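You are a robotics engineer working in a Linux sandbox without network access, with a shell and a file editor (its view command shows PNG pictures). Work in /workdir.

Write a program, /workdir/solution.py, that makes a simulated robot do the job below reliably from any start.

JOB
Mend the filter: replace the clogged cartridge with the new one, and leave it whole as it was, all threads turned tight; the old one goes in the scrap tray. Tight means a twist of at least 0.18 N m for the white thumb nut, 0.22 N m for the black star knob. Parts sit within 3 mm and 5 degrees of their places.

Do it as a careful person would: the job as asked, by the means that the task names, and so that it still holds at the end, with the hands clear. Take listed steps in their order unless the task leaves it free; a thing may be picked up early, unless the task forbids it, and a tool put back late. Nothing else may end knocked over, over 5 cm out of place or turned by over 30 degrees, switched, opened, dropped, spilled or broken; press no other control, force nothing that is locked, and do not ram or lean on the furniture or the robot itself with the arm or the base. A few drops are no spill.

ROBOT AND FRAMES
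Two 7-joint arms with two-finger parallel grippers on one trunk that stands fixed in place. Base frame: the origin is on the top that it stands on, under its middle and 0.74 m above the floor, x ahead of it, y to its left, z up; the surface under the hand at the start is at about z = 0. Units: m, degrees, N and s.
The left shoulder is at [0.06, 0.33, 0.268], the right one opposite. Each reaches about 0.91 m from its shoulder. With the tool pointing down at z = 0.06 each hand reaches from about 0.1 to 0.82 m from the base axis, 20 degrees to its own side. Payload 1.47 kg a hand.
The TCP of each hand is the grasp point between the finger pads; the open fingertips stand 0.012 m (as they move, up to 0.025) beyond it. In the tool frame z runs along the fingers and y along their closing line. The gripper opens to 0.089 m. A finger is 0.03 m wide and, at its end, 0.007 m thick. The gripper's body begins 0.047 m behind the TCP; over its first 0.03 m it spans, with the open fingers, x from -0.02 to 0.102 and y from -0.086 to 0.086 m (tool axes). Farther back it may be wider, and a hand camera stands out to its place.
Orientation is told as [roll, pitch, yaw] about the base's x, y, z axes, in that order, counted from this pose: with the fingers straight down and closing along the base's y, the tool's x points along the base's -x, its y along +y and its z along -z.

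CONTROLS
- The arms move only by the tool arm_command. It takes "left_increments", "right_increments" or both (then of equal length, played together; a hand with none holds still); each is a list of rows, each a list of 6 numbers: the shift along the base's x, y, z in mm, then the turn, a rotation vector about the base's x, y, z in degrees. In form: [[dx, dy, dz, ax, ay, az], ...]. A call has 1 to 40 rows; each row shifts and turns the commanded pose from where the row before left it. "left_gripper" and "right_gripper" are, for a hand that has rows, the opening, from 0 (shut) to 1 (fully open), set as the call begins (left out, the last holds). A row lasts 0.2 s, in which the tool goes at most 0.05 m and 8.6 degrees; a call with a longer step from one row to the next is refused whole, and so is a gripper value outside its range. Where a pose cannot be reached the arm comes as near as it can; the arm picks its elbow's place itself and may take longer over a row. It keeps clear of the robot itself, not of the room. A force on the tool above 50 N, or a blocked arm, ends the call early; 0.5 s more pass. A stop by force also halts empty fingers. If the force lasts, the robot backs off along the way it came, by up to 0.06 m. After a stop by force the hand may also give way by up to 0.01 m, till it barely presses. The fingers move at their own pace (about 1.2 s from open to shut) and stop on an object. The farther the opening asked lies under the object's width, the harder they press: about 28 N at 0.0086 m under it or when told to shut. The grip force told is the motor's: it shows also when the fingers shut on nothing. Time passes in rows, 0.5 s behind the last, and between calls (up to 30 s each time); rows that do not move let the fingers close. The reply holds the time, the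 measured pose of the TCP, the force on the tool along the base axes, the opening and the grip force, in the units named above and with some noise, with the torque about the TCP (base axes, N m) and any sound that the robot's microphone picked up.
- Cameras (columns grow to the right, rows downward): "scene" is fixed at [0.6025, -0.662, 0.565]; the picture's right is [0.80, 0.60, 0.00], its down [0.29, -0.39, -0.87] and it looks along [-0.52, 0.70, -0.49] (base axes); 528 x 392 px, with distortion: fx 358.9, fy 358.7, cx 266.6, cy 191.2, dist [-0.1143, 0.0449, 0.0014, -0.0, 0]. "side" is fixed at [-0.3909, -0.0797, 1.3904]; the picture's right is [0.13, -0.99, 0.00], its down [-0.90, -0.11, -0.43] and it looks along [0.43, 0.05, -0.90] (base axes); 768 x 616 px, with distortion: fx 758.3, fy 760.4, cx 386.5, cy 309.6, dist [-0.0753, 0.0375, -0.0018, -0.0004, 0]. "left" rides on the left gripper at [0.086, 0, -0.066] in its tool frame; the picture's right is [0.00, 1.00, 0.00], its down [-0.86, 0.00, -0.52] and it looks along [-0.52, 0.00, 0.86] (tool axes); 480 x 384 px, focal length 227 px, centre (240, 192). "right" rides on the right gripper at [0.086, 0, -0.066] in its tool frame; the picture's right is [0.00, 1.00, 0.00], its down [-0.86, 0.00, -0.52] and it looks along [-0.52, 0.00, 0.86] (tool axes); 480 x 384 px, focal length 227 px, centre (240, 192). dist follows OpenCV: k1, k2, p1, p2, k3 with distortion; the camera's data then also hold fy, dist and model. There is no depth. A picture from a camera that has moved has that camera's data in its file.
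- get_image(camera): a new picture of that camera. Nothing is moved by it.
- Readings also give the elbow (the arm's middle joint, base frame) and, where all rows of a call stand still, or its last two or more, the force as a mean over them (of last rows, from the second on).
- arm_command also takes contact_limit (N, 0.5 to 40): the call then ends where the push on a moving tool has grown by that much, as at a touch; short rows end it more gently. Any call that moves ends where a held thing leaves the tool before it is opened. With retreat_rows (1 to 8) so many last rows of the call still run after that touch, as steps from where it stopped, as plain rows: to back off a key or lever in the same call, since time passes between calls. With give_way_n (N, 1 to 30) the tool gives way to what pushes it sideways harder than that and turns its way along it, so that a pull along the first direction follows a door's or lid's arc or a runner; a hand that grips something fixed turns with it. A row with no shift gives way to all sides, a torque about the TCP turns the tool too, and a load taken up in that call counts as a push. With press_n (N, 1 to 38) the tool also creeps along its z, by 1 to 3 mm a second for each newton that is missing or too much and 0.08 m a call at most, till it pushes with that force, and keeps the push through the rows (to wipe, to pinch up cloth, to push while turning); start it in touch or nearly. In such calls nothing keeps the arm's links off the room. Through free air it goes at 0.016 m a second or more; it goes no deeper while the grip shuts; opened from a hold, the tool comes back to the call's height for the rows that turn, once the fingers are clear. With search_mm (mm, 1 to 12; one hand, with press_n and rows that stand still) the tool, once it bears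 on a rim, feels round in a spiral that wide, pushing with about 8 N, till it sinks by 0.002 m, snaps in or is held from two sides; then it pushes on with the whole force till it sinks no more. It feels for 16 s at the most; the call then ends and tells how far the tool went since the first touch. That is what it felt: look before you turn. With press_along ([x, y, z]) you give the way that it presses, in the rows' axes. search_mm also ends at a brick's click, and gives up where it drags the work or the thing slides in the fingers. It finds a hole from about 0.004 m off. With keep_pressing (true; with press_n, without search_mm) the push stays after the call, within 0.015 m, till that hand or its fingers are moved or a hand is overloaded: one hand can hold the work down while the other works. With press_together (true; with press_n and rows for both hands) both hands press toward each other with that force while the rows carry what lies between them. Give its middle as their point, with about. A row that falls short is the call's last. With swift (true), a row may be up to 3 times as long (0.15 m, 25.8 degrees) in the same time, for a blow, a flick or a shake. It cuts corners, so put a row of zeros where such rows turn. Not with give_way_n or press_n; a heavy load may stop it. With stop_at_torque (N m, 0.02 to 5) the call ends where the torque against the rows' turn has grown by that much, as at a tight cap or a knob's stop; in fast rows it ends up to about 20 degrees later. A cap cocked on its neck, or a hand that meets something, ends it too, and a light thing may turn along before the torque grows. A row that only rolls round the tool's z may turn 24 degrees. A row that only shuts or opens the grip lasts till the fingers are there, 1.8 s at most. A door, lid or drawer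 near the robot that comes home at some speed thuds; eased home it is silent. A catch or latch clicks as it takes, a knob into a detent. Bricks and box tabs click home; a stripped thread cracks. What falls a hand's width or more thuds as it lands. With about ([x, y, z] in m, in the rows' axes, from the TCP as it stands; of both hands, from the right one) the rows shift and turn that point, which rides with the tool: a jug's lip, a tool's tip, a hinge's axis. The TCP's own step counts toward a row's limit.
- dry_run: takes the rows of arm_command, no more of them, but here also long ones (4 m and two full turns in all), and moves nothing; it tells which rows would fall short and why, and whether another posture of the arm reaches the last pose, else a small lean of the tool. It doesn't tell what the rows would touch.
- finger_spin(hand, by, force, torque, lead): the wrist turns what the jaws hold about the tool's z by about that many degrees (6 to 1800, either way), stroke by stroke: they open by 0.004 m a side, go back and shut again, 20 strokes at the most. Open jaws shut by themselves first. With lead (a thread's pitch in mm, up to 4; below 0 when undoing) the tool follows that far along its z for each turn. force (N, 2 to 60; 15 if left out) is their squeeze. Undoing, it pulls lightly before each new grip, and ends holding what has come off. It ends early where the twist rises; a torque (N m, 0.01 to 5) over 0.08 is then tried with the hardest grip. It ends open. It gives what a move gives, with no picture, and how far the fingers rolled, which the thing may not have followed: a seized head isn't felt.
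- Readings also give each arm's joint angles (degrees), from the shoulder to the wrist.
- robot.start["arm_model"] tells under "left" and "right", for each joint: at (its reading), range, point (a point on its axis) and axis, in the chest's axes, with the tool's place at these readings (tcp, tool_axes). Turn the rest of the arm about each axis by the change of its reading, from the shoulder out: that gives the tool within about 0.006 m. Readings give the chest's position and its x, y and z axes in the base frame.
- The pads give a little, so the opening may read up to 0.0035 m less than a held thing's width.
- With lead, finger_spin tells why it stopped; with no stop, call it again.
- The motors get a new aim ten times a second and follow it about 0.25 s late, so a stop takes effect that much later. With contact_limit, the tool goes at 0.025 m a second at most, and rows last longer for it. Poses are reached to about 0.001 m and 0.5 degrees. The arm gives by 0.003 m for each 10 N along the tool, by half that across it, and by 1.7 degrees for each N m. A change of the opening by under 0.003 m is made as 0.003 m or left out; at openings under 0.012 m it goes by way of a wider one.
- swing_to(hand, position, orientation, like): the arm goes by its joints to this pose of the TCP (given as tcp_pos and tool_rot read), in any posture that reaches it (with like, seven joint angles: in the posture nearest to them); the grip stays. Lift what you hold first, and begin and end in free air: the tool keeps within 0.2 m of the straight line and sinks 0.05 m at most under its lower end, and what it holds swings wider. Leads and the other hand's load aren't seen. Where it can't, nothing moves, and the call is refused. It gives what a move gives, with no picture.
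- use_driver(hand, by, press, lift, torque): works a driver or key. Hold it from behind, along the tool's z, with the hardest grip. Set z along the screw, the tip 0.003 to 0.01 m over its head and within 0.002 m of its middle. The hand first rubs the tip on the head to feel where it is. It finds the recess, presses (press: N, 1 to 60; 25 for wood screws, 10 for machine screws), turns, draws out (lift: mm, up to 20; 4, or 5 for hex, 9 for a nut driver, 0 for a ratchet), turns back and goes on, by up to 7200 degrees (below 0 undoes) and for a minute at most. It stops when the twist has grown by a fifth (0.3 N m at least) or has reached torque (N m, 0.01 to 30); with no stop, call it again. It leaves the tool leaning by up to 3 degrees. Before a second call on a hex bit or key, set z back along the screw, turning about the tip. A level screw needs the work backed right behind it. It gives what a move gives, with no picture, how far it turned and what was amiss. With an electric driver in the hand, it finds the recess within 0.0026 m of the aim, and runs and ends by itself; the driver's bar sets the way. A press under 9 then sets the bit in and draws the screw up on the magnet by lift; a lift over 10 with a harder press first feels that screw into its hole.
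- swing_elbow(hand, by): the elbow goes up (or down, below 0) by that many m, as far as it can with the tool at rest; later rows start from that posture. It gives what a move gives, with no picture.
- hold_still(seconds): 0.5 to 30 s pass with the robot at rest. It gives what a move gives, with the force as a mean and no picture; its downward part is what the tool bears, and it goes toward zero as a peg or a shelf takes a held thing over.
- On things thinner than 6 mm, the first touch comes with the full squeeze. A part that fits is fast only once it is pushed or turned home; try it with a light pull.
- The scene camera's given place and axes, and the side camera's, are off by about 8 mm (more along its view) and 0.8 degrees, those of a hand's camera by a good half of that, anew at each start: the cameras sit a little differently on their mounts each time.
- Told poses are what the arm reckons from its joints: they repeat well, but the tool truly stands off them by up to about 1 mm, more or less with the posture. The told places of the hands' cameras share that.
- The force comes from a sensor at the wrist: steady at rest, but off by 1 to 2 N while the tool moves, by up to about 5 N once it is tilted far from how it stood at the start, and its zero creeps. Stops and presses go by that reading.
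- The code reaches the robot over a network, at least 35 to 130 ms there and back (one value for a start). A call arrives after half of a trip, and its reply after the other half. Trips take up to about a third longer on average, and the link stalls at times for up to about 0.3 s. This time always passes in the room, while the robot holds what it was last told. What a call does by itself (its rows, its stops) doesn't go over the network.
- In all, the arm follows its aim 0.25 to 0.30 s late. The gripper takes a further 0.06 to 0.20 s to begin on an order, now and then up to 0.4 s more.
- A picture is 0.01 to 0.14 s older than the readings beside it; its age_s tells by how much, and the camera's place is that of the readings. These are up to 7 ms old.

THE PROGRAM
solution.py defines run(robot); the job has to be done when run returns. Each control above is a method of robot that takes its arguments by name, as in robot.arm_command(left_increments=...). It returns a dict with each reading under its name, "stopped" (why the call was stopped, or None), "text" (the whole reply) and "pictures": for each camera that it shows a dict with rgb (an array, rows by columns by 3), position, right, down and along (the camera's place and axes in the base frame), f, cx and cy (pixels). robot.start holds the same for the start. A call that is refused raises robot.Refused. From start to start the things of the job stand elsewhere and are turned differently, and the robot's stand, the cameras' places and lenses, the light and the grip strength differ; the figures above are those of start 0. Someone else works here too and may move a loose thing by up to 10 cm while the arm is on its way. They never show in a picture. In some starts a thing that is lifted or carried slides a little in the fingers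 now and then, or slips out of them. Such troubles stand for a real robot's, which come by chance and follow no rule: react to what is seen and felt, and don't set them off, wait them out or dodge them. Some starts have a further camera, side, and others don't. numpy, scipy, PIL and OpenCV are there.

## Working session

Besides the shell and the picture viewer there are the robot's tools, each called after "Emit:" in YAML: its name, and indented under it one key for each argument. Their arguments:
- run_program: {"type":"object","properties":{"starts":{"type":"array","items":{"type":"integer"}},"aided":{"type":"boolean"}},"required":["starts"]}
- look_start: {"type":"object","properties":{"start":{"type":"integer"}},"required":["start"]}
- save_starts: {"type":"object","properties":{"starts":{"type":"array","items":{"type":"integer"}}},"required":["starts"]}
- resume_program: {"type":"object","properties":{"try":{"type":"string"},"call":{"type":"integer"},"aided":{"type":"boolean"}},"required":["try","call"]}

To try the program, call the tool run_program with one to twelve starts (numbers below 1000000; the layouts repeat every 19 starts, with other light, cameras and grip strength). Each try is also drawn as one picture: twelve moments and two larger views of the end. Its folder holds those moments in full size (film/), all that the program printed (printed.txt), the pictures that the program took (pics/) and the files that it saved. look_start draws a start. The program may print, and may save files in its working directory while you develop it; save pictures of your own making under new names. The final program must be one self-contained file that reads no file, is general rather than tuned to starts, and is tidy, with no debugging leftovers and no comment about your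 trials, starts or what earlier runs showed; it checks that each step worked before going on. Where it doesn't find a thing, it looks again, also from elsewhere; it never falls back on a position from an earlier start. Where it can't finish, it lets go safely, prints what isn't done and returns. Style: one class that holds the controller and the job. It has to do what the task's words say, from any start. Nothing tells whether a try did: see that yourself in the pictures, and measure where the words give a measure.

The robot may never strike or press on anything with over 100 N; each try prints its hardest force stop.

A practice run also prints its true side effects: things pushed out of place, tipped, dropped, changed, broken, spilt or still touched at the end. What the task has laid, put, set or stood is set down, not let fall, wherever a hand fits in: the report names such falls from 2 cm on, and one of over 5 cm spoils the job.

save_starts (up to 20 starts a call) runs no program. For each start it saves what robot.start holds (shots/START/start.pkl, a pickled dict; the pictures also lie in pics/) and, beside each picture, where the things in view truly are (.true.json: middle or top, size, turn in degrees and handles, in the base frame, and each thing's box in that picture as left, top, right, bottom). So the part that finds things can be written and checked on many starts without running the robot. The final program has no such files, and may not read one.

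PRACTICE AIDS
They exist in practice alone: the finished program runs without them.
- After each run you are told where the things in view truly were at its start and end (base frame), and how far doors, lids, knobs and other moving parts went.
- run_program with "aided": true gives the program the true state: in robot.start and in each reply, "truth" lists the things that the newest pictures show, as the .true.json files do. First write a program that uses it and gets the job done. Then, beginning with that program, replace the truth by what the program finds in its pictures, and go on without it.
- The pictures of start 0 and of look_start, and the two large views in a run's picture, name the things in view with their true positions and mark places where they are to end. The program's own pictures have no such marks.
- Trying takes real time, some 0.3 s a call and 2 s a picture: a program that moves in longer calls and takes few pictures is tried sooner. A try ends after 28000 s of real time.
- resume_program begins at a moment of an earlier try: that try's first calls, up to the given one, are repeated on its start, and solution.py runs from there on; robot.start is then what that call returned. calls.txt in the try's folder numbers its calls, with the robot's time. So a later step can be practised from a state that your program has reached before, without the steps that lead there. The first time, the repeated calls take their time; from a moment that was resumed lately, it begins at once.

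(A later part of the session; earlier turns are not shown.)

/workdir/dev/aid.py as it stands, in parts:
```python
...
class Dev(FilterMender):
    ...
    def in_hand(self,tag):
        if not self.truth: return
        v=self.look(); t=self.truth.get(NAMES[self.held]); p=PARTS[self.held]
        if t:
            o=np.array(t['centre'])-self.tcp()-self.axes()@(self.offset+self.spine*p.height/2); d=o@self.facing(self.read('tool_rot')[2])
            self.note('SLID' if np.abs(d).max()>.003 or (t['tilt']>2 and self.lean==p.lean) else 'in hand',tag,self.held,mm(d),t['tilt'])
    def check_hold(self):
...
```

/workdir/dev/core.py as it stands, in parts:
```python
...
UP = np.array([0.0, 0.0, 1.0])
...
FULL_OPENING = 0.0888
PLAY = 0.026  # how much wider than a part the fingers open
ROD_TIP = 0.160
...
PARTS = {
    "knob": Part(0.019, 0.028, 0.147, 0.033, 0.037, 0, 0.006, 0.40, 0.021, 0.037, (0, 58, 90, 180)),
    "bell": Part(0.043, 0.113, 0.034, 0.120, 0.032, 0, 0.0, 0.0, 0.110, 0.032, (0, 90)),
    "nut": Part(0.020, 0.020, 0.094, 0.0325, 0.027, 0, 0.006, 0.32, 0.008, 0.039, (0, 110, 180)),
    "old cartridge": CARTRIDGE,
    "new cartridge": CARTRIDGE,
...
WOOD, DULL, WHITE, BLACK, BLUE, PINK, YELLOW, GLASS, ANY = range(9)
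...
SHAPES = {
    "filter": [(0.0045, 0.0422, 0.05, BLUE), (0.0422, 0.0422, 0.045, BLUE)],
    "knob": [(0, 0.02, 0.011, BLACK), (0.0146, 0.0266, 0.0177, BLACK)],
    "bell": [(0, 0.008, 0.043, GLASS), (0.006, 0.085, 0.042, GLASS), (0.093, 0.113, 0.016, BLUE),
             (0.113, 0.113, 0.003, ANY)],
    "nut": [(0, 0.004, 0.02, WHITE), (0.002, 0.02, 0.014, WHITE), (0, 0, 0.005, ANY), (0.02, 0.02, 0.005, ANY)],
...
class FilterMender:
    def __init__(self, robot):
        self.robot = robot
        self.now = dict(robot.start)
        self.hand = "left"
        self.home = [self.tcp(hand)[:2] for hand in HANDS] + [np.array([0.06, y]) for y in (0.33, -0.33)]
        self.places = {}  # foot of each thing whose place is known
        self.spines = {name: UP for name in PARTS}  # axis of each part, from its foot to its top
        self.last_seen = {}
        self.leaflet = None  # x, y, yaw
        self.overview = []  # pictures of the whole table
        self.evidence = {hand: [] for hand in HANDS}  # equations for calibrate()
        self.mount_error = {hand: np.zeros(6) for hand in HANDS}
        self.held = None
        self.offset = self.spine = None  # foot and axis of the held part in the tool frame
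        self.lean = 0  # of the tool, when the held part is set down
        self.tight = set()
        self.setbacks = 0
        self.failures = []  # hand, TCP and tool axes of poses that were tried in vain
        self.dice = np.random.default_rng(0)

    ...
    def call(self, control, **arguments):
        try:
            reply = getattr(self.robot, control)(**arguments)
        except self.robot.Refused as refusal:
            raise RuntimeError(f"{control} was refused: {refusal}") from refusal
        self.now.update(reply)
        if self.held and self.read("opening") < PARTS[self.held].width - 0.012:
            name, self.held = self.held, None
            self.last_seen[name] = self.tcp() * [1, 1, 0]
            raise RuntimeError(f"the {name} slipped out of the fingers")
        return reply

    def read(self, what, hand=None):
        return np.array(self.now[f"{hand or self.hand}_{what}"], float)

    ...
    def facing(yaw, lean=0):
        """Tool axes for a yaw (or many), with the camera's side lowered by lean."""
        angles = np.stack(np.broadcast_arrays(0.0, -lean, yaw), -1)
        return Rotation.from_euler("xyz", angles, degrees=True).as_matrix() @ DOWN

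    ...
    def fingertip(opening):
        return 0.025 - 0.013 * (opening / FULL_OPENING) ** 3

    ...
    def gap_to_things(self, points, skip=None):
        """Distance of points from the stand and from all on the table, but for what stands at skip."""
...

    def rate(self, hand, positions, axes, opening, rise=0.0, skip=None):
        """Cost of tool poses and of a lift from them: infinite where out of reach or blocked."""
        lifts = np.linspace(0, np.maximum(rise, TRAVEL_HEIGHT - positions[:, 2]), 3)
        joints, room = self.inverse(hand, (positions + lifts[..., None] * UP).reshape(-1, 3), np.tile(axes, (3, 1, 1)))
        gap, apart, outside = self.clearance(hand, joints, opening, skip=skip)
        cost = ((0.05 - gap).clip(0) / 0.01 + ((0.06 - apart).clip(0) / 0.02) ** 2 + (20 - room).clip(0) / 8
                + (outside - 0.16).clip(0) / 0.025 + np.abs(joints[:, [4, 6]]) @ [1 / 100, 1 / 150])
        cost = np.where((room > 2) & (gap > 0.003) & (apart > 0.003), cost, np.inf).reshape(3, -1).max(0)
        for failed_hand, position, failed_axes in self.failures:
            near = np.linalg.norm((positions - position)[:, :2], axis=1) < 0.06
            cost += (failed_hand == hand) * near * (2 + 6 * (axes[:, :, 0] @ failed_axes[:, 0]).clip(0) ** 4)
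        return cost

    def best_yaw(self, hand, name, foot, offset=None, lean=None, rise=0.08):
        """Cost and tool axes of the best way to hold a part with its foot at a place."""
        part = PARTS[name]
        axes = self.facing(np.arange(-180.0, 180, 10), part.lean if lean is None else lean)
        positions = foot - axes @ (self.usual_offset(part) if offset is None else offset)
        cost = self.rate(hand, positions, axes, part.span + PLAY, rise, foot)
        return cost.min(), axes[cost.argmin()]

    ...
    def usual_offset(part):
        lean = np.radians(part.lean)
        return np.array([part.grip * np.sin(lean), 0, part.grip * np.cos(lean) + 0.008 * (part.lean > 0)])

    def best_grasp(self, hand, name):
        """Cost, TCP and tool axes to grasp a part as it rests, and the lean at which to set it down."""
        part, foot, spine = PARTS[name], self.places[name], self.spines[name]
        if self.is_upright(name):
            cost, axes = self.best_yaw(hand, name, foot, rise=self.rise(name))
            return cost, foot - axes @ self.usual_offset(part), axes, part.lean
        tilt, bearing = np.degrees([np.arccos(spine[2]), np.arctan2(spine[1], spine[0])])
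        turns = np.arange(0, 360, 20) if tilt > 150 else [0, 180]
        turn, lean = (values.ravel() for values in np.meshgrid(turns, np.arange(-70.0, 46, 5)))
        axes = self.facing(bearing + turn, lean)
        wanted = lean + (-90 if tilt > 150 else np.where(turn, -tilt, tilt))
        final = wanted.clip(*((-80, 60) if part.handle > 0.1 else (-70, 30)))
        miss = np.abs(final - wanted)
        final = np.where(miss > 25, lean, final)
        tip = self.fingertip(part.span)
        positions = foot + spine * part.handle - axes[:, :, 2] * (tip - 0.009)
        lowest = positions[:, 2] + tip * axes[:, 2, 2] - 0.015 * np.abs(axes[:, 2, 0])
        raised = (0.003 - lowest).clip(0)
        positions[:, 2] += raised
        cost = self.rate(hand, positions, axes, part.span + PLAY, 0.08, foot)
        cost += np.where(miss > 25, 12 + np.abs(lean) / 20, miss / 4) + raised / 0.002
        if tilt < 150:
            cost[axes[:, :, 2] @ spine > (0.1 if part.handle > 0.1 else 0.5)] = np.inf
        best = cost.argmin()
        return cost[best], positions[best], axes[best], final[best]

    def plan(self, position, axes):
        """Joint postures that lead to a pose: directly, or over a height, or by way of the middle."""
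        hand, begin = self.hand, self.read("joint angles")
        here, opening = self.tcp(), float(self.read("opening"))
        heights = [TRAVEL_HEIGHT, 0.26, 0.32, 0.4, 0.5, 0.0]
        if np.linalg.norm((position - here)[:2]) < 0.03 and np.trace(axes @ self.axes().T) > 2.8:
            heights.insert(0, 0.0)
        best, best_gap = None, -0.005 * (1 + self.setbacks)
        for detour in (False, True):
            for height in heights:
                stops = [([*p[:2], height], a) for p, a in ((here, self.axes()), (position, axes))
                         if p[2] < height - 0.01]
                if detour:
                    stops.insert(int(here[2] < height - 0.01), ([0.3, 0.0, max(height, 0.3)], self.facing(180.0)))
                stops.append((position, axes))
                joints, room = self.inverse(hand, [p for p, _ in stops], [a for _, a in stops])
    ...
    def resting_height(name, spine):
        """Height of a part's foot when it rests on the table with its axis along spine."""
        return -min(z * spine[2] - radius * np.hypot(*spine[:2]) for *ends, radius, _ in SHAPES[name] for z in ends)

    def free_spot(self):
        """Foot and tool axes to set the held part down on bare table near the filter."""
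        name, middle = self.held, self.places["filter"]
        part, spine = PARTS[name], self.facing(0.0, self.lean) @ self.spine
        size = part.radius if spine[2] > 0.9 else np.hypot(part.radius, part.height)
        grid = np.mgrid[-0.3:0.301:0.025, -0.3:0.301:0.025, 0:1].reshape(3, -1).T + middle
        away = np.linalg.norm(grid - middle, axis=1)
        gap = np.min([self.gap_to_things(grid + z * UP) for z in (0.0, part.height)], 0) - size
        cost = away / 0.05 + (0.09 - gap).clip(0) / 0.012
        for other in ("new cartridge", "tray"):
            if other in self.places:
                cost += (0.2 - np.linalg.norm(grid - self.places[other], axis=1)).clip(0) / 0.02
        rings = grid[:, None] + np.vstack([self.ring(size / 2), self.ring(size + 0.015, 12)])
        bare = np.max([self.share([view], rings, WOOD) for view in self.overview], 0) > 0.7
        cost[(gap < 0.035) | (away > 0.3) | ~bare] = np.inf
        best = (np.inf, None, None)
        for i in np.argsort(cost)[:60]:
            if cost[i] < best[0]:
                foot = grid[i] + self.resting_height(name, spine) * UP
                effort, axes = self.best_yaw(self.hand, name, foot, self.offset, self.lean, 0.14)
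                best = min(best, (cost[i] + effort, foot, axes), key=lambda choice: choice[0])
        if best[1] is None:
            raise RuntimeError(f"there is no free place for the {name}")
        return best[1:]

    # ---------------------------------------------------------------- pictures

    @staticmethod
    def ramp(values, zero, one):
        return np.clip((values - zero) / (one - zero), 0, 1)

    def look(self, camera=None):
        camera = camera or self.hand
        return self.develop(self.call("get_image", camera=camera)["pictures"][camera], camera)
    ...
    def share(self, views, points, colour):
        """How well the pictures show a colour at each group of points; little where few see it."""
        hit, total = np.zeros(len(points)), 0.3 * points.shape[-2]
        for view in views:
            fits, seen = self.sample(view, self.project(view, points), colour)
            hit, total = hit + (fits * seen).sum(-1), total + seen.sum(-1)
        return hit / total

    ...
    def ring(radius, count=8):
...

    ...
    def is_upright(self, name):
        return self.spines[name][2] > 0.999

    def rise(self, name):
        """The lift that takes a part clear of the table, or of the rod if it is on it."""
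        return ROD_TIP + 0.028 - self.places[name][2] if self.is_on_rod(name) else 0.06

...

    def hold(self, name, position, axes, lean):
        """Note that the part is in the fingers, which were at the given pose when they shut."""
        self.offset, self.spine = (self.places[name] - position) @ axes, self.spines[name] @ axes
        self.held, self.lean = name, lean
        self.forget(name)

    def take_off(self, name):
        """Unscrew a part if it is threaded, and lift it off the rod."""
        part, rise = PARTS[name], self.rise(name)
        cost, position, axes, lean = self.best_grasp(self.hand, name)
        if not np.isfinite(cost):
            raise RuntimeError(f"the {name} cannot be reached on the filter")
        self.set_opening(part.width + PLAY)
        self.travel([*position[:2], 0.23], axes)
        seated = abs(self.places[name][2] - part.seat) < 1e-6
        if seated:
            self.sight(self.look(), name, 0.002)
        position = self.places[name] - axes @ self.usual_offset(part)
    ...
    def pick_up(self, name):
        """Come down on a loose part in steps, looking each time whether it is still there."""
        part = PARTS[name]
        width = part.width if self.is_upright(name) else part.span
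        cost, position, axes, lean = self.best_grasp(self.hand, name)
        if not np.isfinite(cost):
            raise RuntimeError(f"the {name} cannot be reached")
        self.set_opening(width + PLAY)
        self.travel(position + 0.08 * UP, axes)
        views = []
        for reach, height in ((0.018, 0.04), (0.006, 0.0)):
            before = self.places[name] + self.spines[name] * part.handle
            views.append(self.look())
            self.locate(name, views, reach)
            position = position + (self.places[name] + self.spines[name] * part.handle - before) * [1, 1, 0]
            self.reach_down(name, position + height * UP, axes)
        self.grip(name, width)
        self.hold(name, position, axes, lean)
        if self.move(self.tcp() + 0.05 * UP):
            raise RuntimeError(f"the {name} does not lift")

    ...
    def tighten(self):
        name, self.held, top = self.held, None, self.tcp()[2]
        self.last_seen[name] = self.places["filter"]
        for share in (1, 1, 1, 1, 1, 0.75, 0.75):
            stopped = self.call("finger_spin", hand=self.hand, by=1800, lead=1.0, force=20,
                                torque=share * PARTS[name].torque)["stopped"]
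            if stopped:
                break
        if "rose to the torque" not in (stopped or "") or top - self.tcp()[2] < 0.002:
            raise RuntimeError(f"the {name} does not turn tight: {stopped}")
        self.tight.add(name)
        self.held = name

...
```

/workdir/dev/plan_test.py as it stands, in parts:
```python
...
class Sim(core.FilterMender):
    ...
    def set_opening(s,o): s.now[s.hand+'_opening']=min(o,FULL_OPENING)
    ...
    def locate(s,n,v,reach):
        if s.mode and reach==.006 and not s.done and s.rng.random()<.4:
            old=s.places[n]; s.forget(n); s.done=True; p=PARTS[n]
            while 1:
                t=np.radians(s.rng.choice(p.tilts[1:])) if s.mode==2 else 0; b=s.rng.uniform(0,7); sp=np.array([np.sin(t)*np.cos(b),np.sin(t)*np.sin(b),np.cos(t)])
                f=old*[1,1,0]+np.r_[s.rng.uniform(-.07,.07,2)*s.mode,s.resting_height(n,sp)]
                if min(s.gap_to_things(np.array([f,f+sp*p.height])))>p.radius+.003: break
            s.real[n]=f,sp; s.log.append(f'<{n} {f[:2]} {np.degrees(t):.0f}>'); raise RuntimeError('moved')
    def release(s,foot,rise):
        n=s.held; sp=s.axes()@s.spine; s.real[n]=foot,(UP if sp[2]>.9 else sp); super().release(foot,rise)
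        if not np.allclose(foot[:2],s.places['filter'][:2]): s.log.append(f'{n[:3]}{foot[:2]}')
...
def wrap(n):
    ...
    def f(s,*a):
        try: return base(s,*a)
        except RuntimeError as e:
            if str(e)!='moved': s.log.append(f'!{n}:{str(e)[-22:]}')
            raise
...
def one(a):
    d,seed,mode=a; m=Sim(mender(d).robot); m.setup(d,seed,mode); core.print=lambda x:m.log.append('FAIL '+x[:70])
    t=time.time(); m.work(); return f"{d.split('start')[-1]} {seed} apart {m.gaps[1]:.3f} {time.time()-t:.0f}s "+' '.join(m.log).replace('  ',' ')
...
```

```bash
cd /workdir/dev; export OMP_NUM_THREADS=1; (timeout 280 python3 plan_test.py 1 0 1; echo; timeout 290 python3 plan_test.py 2 1 2 all) | sed 's/ \]/]/g; s/\[ /[/g; s/0\././g; s/kno\[.*old\[[^]]*\]//'
```

```text
5 6 apart .038 21s  <nut [.2 .19] 0> v3 !pick_up: nut cannot be reached !pick_up: nut cannot be reached !pick_up: nut cannot be reached !pick_up: nut cannot be reached !pick_up: nut cannot be reached !pick_up: nut cannot be reached !pick_up: nut cannot be reached !pick_up: nut cannot be reached FAIL Stopped: the nut could not be brought to the filter: the nu
6 7 apart .077 15s  <knob [.47 -.07] 0> v3 !pick_up:knob cannot be reached !pick_up:knob cannot be reached !pick_up:knob cannot be reached !pick_up:knob cannot be reached !pick_up:knob cannot be reached !pick_up:knob cannot be reached !pick_up:knob cannot be reached !pick_up:knob cannot be reached FAIL Stopped: the knob could not be brought to the filter:
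9 10 apart .037 24s  <nut [.27 -.3] 0> v3 !pick_up: nut cannot be reached !pick_up: nut cannot be reached !pick_up: nut cannot be reached !pick_up: nut cannot be reached !pick_up: nut cannot be reached !pick_up: nut cannot be reached !pick_up: nut cannot be reached !pick_up: nut cannot be reached FAIL Stopped: the nut could not be brought to the filter
18 18 apart .023 13s  <new cartridge [.11 -.24] 0> v3 !pick_up:idge cannot be reached !pick_up:idge cannot be reached !pick_up:idge cannot be reached !pick_up:idge cannot be reached !pick_up:idge cannot be reached !pick_up:idge cannot be reached !pick_up:idge cannot be reached !pick_up:idge cannot be reached FAIL Stopped: the new cartridge could not be bro

1 100 apart .038 18s  <bell [.43 .15] 90> v3 bel[.1 .15] v3
0 101 apart .040 42s  <nut [.35 .11] 180> v3 nut[.1 .12] v3 !pick_up:o free way for the arm !pick_up:o free way for the arm nut[.15 .15] v3 nut[.15 .15] v3 nut[.15 .15] v3 nut[.15 .15] v3 nut[.15 .15] FAIL Stopped: the nut could not be brought to the filter: None. Not done: n
10 102 apart .013 23s  <new cartridge [.42 -.26] 90> v3 new[.22 -.28] v3
2 103 apart .012 22s  <new cartridge [.15 -.22] 90> v3 new[.17 -.2] v3
3 104 apart .034 11s  R <bell [.39 .24] 90> v3 L bel[.42 .17] v3
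4 105 apart .038 15s  <bell [.46 .07] 90> v3 bel[.2 .16] v3
5 106 apart .038 44s  <nut [.35 .02] 110> v3 nut[.27 -.23] v3 nut[.27 -.23] v3 nut[.27 -.23] v3 nut[.27 -.23] v3 nut[.27 -.23] v3 nut[.27 -.23] v3 nut[.27 -.23] v3 nut[.27 -.23] FAIL Stopped: the nut could not be brought to the filter: None. Not done: n
6 107 apart .077 11s 
7 108 apart .027 20s  <bell [.58 .1] 90> v3 bel[.25 -.23] v3
8 109 apart .028 22s  <knob [.27 .15] 58> v3 kno[.12 -.15] v3 !pick_up:knob cannot be reached !pick_up:knob cannot be reached !pick_up:knob cannot be reached !pick_up:knob cannot be reached !pick_up:knob cannot be reached !pick_up:knob cannot be reached !pick_up:knob cannot be reached FAIL Stopped: the knob could not be brought to the filter: the knob ca
9 110 apart .037 17s 
11 111 apart .019 19s  <new cartridge [.2 -.23] 90> v3 new[.22 -.23] v3
12 112 apart .086 11s  <new cartridge [.37 -.06] 90> v3 !pick_up:idge cannot be reached !pick_up:idge cannot be reached !pick_up:idge cannot be reached !pick_up:idge cannot be reached !pick_up:idge cannot be reached !pick_up:idge cannot be reached !pick_up:idge cannot be reached !pick_up:idge cannot be reached FAIL Stopped: the new cartridge could not be b
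13 113 apart .031 57s  <new cartridge [.26 -.29] 90> v3 !free_spot: for the new cartridge !free_spot: for the new cartridge !free_spot: for the new cartridge !free_spot: for the new cartridge !free_spot: for the new cartridge !free_spot: for the new cartridge !free_spot: for the new cartridge !free_spot: for the new cartridge FAIL Stopped: the new cartri
14 114 apart .029 23s  <nut [.25 .16] 110> v3 nut[.1 .15] v3 L !pick_up: nut cannot be reached !pick_up: nut cannot be reached !pick_up: nut cannot be reached !pick_up: nut cannot be reached !pick_up: nut cannot be reached !pick_up: nut cannot be reached !pick_up: nut cannot be reached FAIL Stopped: the nut could not be brought to the filter: the nut can
15 115 apart .051 16s 
16 116 apart .037 30s  <new cartridge [.46 -.29] 90> R v3 new[.42 -.2] v3
17 117 apart .047 11s  <nut [.5 .01] 110> v3 !pick_up: nut cannot be reached !pick_up: nut cannot be reached !pick_up: nut cannot be reached !pick_up: nut cannot be reached !pick_up: nut cannot be reached !pick_up: nut cannot be reached !pick_up: nut cannot be reached !pick_up: nut cannot be reached FAIL Stopped: the nut could not be brought to the filter: th
18 118 apart .038 13s  <bell [.51 .13] 90> v3 bel[.1 .15] v3
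```

```bash
cd /workdir; python3 - <<'E'
s=open('dev/core.py').read()
def rep(a,b,n=1):
    global s
    assert s.count(a)==n,(a,s.count(a)); s=s.replace(a,b)
rep("""        cost = np.where((room > 2) & (gap > 0.003) & (apart > 0.003), cost, np.inf).reshape(3, -1).max(0)
""","""        cost += (0.003 - gap).clip(0) / 0.001
        cost = np.where((room > 2) & (gap > self.least_gap()) & (apart > 0.003), cost, np.inf).reshape(3, -1).max(0)
""")
rep("""    def rate(self, hand""",'''    def least_gap(self):
        """The balls are generous, so after setbacks they may overlap a thing a little."""
        return max(0.003 - 0.005 * self.setbacks, -0.017)

    def rate(self, hand''')
rep("best, best_gap = None, -0.005 * (1 + self.setbacks)","best, best_gap = None, self.least_gap() - 0.008")
a=s.index("    def best_grasp("); b=s.index("    def plan(")
s=s[:a]+'''    def righting(self, name, spines):
        """Cost of setting a part down at each of LEANS, if its axis lies along spines in the tool frame."""
        tilt = np.degrees(np.arccos((spines @ self.facing(0.0, LEANS)[:, 2].T).clip(-1, 1)))
        steady = 0.6 * np.degrees(np.arctan2(SHAPES[name][0][2], PARTS[name].height / 2))
        cost = tilt / 8 + (tilt - steady).clip(0) / 3 + (np.abs(LEANS) - 45).clip(0) / 6
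        return np.where((LEANS < 35) | (PARTS[name].handle > 0.1), cost, np.inf)

    def best_grasp(self, hand, name):
        """Cost, TCP and tool axes to grasp a part as it rests; a fallen one so that it can be stood up."""
        part, foot, spine = PARTS[name], self.places[name], self.spines[name]
        if self.is_upright(name):
            cost, axes = self.best_yaw(hand, name, foot, rise=self.rise(name))
            return cost, foot - axes @ self.usual_offset(part), axes
        turns = np.arange(0, 360, 20) if spine[2] < -0.9 else [0, 180]
        turn, lean = (values.ravel() for values in np.meshgrid(turns, np.arange(-70.0, 46, 5)))
        axes = self.facing(np.degrees(np.arctan2(spine[1], spine[0])) + turn, lean)
        tip = self.fingertip(part.span)
        positions = foot + spine * part.handle - axes[:, :, 2] * (tip - 0.009)
        lowest = positions[:, 2] + tip * axes[:, 2, 2] - 0.015 * np.abs(axes[:, 2, 0])
        raised = (0.003 - lowest).clip(0)
        positions[:, 2] += raised
        cost = self.rate(hand, positions, axes, part.span + PLAY, 0.08, foot)
        cost += self.righting(name, spine @ axes).min(1) + raised / 0.002
        if part.handle > 0.1:
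            cost[axes[:, :, 2] @ spine > 0.1] = np.inf  # the bell's body is in the way
        best = cost.argmin()
        return cost[best], positions[best], axes[best]

'''+s[b:]
a=s.index("    def free_spot("); b=s.index("    # ---------------------------------------------------------------- pictures")
s=s[:a]+'''    def free_spot(self):
        """Foot and tool axes to set the held part down, as upright as can be, on bare table near the filter."""
        name, middle = self.held, self.places["filter"]
        part = PARTS[name]
        grid = np.mgrid[-0.3:0.301:0.025, -0.3:0.301:0.025, 0:1].reshape(3, -1).T + middle
        away = np.linalg.norm(grid - middle, axis=1)
        gap = np.min([self.gap_to_things(grid + z * UP) for z in (0.0, part.height)], 0) - part.radius
        cost = away / 0.05 + (0.09 - gap).clip(0) / 0.012
        for other in ("new cartridge", "tray"):
            if other in self.places:
                cost += (0.2 - np.linalg.norm(grid - self.places[other], axis=1)).clip(0) / 0.02
        rings = grid[:, None] + np.vstack([self.ring(part.radius / 2), self.ring(part.radius + 0.03, 12)])
        bare = np.max([self.share([view], rings, WOOD) for view in self.overview], 0) > 0.7
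        cost[(gap < 0.035) | (away > 0.3) | ~bare] = np.inf
        leaning = self.righting(name, self.spine)
        best = (np.inf, None, None)
        for k in np.argsort(leaning)[:1 if self.is_held_as_usual() else 4]:
            height = self.resting_height(name, self.facing(0.0, LEANS[k]) @ self.spine)
            for i in np.argsort(cost)[:100]:
                if cost[i] + leaning[k] + 2 < best[0]:
                    foot = grid[i] + height * UP
                    effort, axes = self.best_yaw(self.hand, name, foot, self.offset, LEANS[k], 0.14)
                    best = min(best, (cost[i] + leaning[k] + effort, foot, axes), key=lambda choice: choice[0])
        if best[1] is None:
            raise RuntimeError(f"there is no free place for the {name}")
        return best[1:]

'''+s[b:]
rep("PLAY = 0.026","LEANS = np.arange(-77.0, 56, 11)  # of the tool, at which a part may be set down\nPLAY = 0.026")
rep("        self.lean = 0  # of the tool, when the held part is set down\n","")
rep("cost, position, axes, lean = self.best_grasp","cost, position, axes = self.best_grasp",2)
rep("def hold(self, name, position, axes, lean):","def hold(self, name, position, axes):")
rep("self.held, self.lean = name, lean","self.held = name")
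rep(", axes, lean)\n        stopped",", axes)\n        stopped")
rep("self.hold(name, position, axes, lean)","self.hold(name, position, axes)")
rep("""        name, self.held = self.held, None
        self.set_opening(PARTS[name].span + PLAY)
        self.places[name], self.spines[name] = foot, UP
        upright = (self.axes() @ self.spine)[2] > 0.99 and self.lean == PARTS[name].lean
""","""        name, upright, self.held = self.held, self.is_held_as_usual(), None
        self.set_opening(PARTS[name].span + PLAY)
        self.places[name], self.spines[name] = foot, UP
""")
rep("    def rise(self, name):",'''    def is_held_as_usual(self):
        return self.spine @ self.facing(0.0, PARTS[self.held].lean)[2] > 0.9999

    def rise(self, name):''')
open('dev/core.py','w').write(s)
s=open('dev/aid.py').read()
s=s.replace("self.lean==p.lean","self.is_held_as_usual()")
open('dev/aid.py','w').write(s)
s=open('dev/plan_test.py').read()
s=s.replace("s.real[n]=foot,(UP if sp[2]>.9 else sp); super().release(foot,rise)","""t=np.degrees(np.arccos(sp[2].clip(-1,1))); lim={'knob':28,'nut':60,'bell':33}.get(n,38)
        if t>1: s.log.append(f'tilt{t:.0f}')
        t=0 if t<lim else np.radians(min(PARTS[n].tilts[1:],key=lambda x:abs(x-t))); b=np.arctan2(sp[1],sp[0]); sp=np.array([np.sin(t)*np.cos(b),np.sin(t)*np.sin(b),np.cos(t)])
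        s.real[n]=np.r_[foot[:2],s.resting_height(n,sp)],sp; super().release(foot,rise)""")
s=s.replace("if str(e)!='moved': s.log.append(f'!{n}:{str(e)[-22:]}')","if str(e)!='moved': s.log.append(f'!{n[:4]}:{str(e)[-7:]}')").replace("'FAIL '+x[:70]","'FAIL'")
s=s.replace("s.rng.random()<.4:","s.rng.random()<(1 if n=='knob' else .3):")
open('dev/plan_test.py','w').write(s)
E
cd dev; export OMP_NUM_THREADS=1; (timeout 570 python3 plan_test.py 2 1 3 all) | sed 's/ \]/]/g; s/\[ /[/g; s/0\././g; s/kno\[.*old\[[^]]*\]//'
```

```text
1 100 apart .032 17s  <bell [.63 .1] 90> v3 tilt18 bel[.1 .15] v3
0 101 apart .016 12s  <knob [.19 -.14] 58> v3 !pick:reached tilt14 kno[.25 -.23] v3
10 102 apart .013 27s  <new cartridge [.42 -.26] 90> v3 tilt29 new[.22 -.28] v3
2 103 apart .013 31s  <nut [.34 -.1] 110> v3 tilt45 nut[.2 -.23] v3 !pick:reached !pick:reached !pick:reached !pick:reached !pick:reached !pick:reached !pick:reached FAIL
3 104 apart .031 15s  R <bell [.46 .09] 90> v3 tilt24 bel[.25 -.26] v3
4 105 apart .056 13s  <bell [.46 .07] 90> v3 tilt20 bel[.28 .14] v3
5 106 apart .034 37s  <nut [.23 -.18] 110> v3 tilt45 nut[.22 -.23] v3 !pick:reached !pick:reached !pick:reached !pick:reached !pick:reached !pick:reached !pick:reached FAIL
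6 107 apart .077 11s  <knob [.35 .23] 90> v3 tilt21 kno[.42 -.] v3
7 108 apart .029 19s  <bell [.58 .1] 90> v3 tilt6 bel[.1 .15] v3
8 109 apart .053 14s  <knob [.27 .15] 58> v3 tilt4 kno[.37 .15] v3
9 110 apart .010 23s  <knob [.16 .08] 58> v3 tilt1 kno[.27 -.28] v3
11 111 apart .019 13s  <new cartridge [.2 -.23] 90> v3 tilt2 new[.1 .15] v3
12 112 apart .034 21s  <new cartridge [.37 -.06] 90> v3 !pick:reached tilt28 new[.22 -.23] v3
13 113 apart .031 16s  <new cartridge [.26 -.29] 90> v3 tilt11 new[.3 -.28] v3
14 114 apart .036 32s  <nut [.5 .16] 110> v3 tilt38 nut[.27 -.23] v3
15 115 apart .035 11s  <knob [.41 .07] 58> v3 tilt1 kno[.35 .12] v3
16 116 apart .037 23s  <new cartridge [.46 -.29] 90> R v3 tilt22 new[.45 -.23] v3
17 117 apart .028 25s  <nut [.27 .11] 110> v3 !pick:reached !pick:reached !pick:reached tilt39 nut[.12 -.15] v3 !pick:reached !pick:reached !pick:reached !pick:reached FAIL
18 118 apart .032 16s  <bell [.59 -.02] 90> v3 !pick:reached !pick:reached tilt18 bel[.1 .15] v3
1 200 apart .035 12s  <bell [.52 .08] 90> v3 tilt20 bel[.12 .15] v3
0 201 apart .005 45s  <knob [.17 -.22] 180> v3 tilt74 kno[.1 .12] v3 tilt22 kno[.12 .15] v3 !pick:reached !pick:reached !pick:reached !pick:reached !pick:reached !pick:reached FAIL
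10 202 apart .029 19s  <knob [.21 .17] 58> v3 tilt23 kno[.25 -.28] v3 !pick:reached !pick:reached !pick:reached !pick:reached !pick:reached !pick:reached !pick:reached FAIL
2 203 apart .032 17s  <bell [.45 .26] 90> v3 tilt30 bel[.12 .15] v3
3 204 apart .034 10s  R <knob [.44 .07] 58> v3 tilt1 kno[.35 .12] v3
4 205 apart .066 13s  <nut [.28 -.27] 110> v3 tilt18 nut[.3 .09] v3
5 206 apart .038 44s  <knob [.39 .22] 180> v3 tilt74 kno[.1 .12] v3 tilt22 kno[.12 .15] v3 !pick:reached !pick:reached !pick:reached !pick:reached !pick:reached !pick:reached FAIL
6 207 apart .019 74s  <new cartridge [.28 -.18] 90> v3 tilt39 new[.1 .15] v3 tilt44 new[.1 .15] v3 tilt44 new[.1 .15] v3 tilt44 new[.1 .15] v3 tilt44 new[.1 .15] v3 tilt44 new[.1 .15] v3 tilt44 new[.1 .15] v3 tilt44 new[.1 .15] FAIL
7 208 apart .015 12s  <bell [.59 .2] 90> v3 tilt1 bel[.25 -.26] v3
8 209 apart .035 17s  <new cartridge [.32 -.26] 90> v3 tilt29 new[.2 -.18] v3
9 210 apart .026 25s  <knob [.15 .06] 58> v3 tilt15 kno[.25 -.28] v3 !pick:reached !pick:reached !pick:reached !pick:reached !pick:reached !pick:reached !pick:reached FAIL
11 211 apart .015 13s  <bell [.49 .13] 90> v3 tilt6 bel[.25 -.26] v3
12 212 apart .061 11s  <nut [.41 -.08] 110> v3 !pick:reached tilt52 nut[.12 .15] v3 !pick:reached !pick:reached !pick:reached !pick:reached !pick:reached !pick:reached FAIL
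13 213 apart .018 34s  <knob [.37 .01] 180> v3 tilt74 kno[.25 -.28] v3 tilt72 kno[.25 .12] v3 tilt25 kno[.25 .12] v3
14 214 apart .036 12s  <new cartridge [.22 -.25] 90> v3 tilt21 new[.27 -.23] v3
15 215 apart .021 26s  <nut [.4 .2] 110> v3 tilt45 nut[.25 -.23] v3 L
16 216 apart .031 22s  <knob [.21 .06] 58> v3 tilt11 kno[.25 -.28] v3 !pick:reached !pick:reached !pick:reached !pick:reached !pick:reached !pick:reached !pick:reached FAIL
17 217 apart .047 10s  <knob [.42 .21] 58> v3 kno[.37 .15] v3
18 218 apart .043 9s  <knob [.35 .19] 58> v3 tilt1 kno[.37 .1] v3
```

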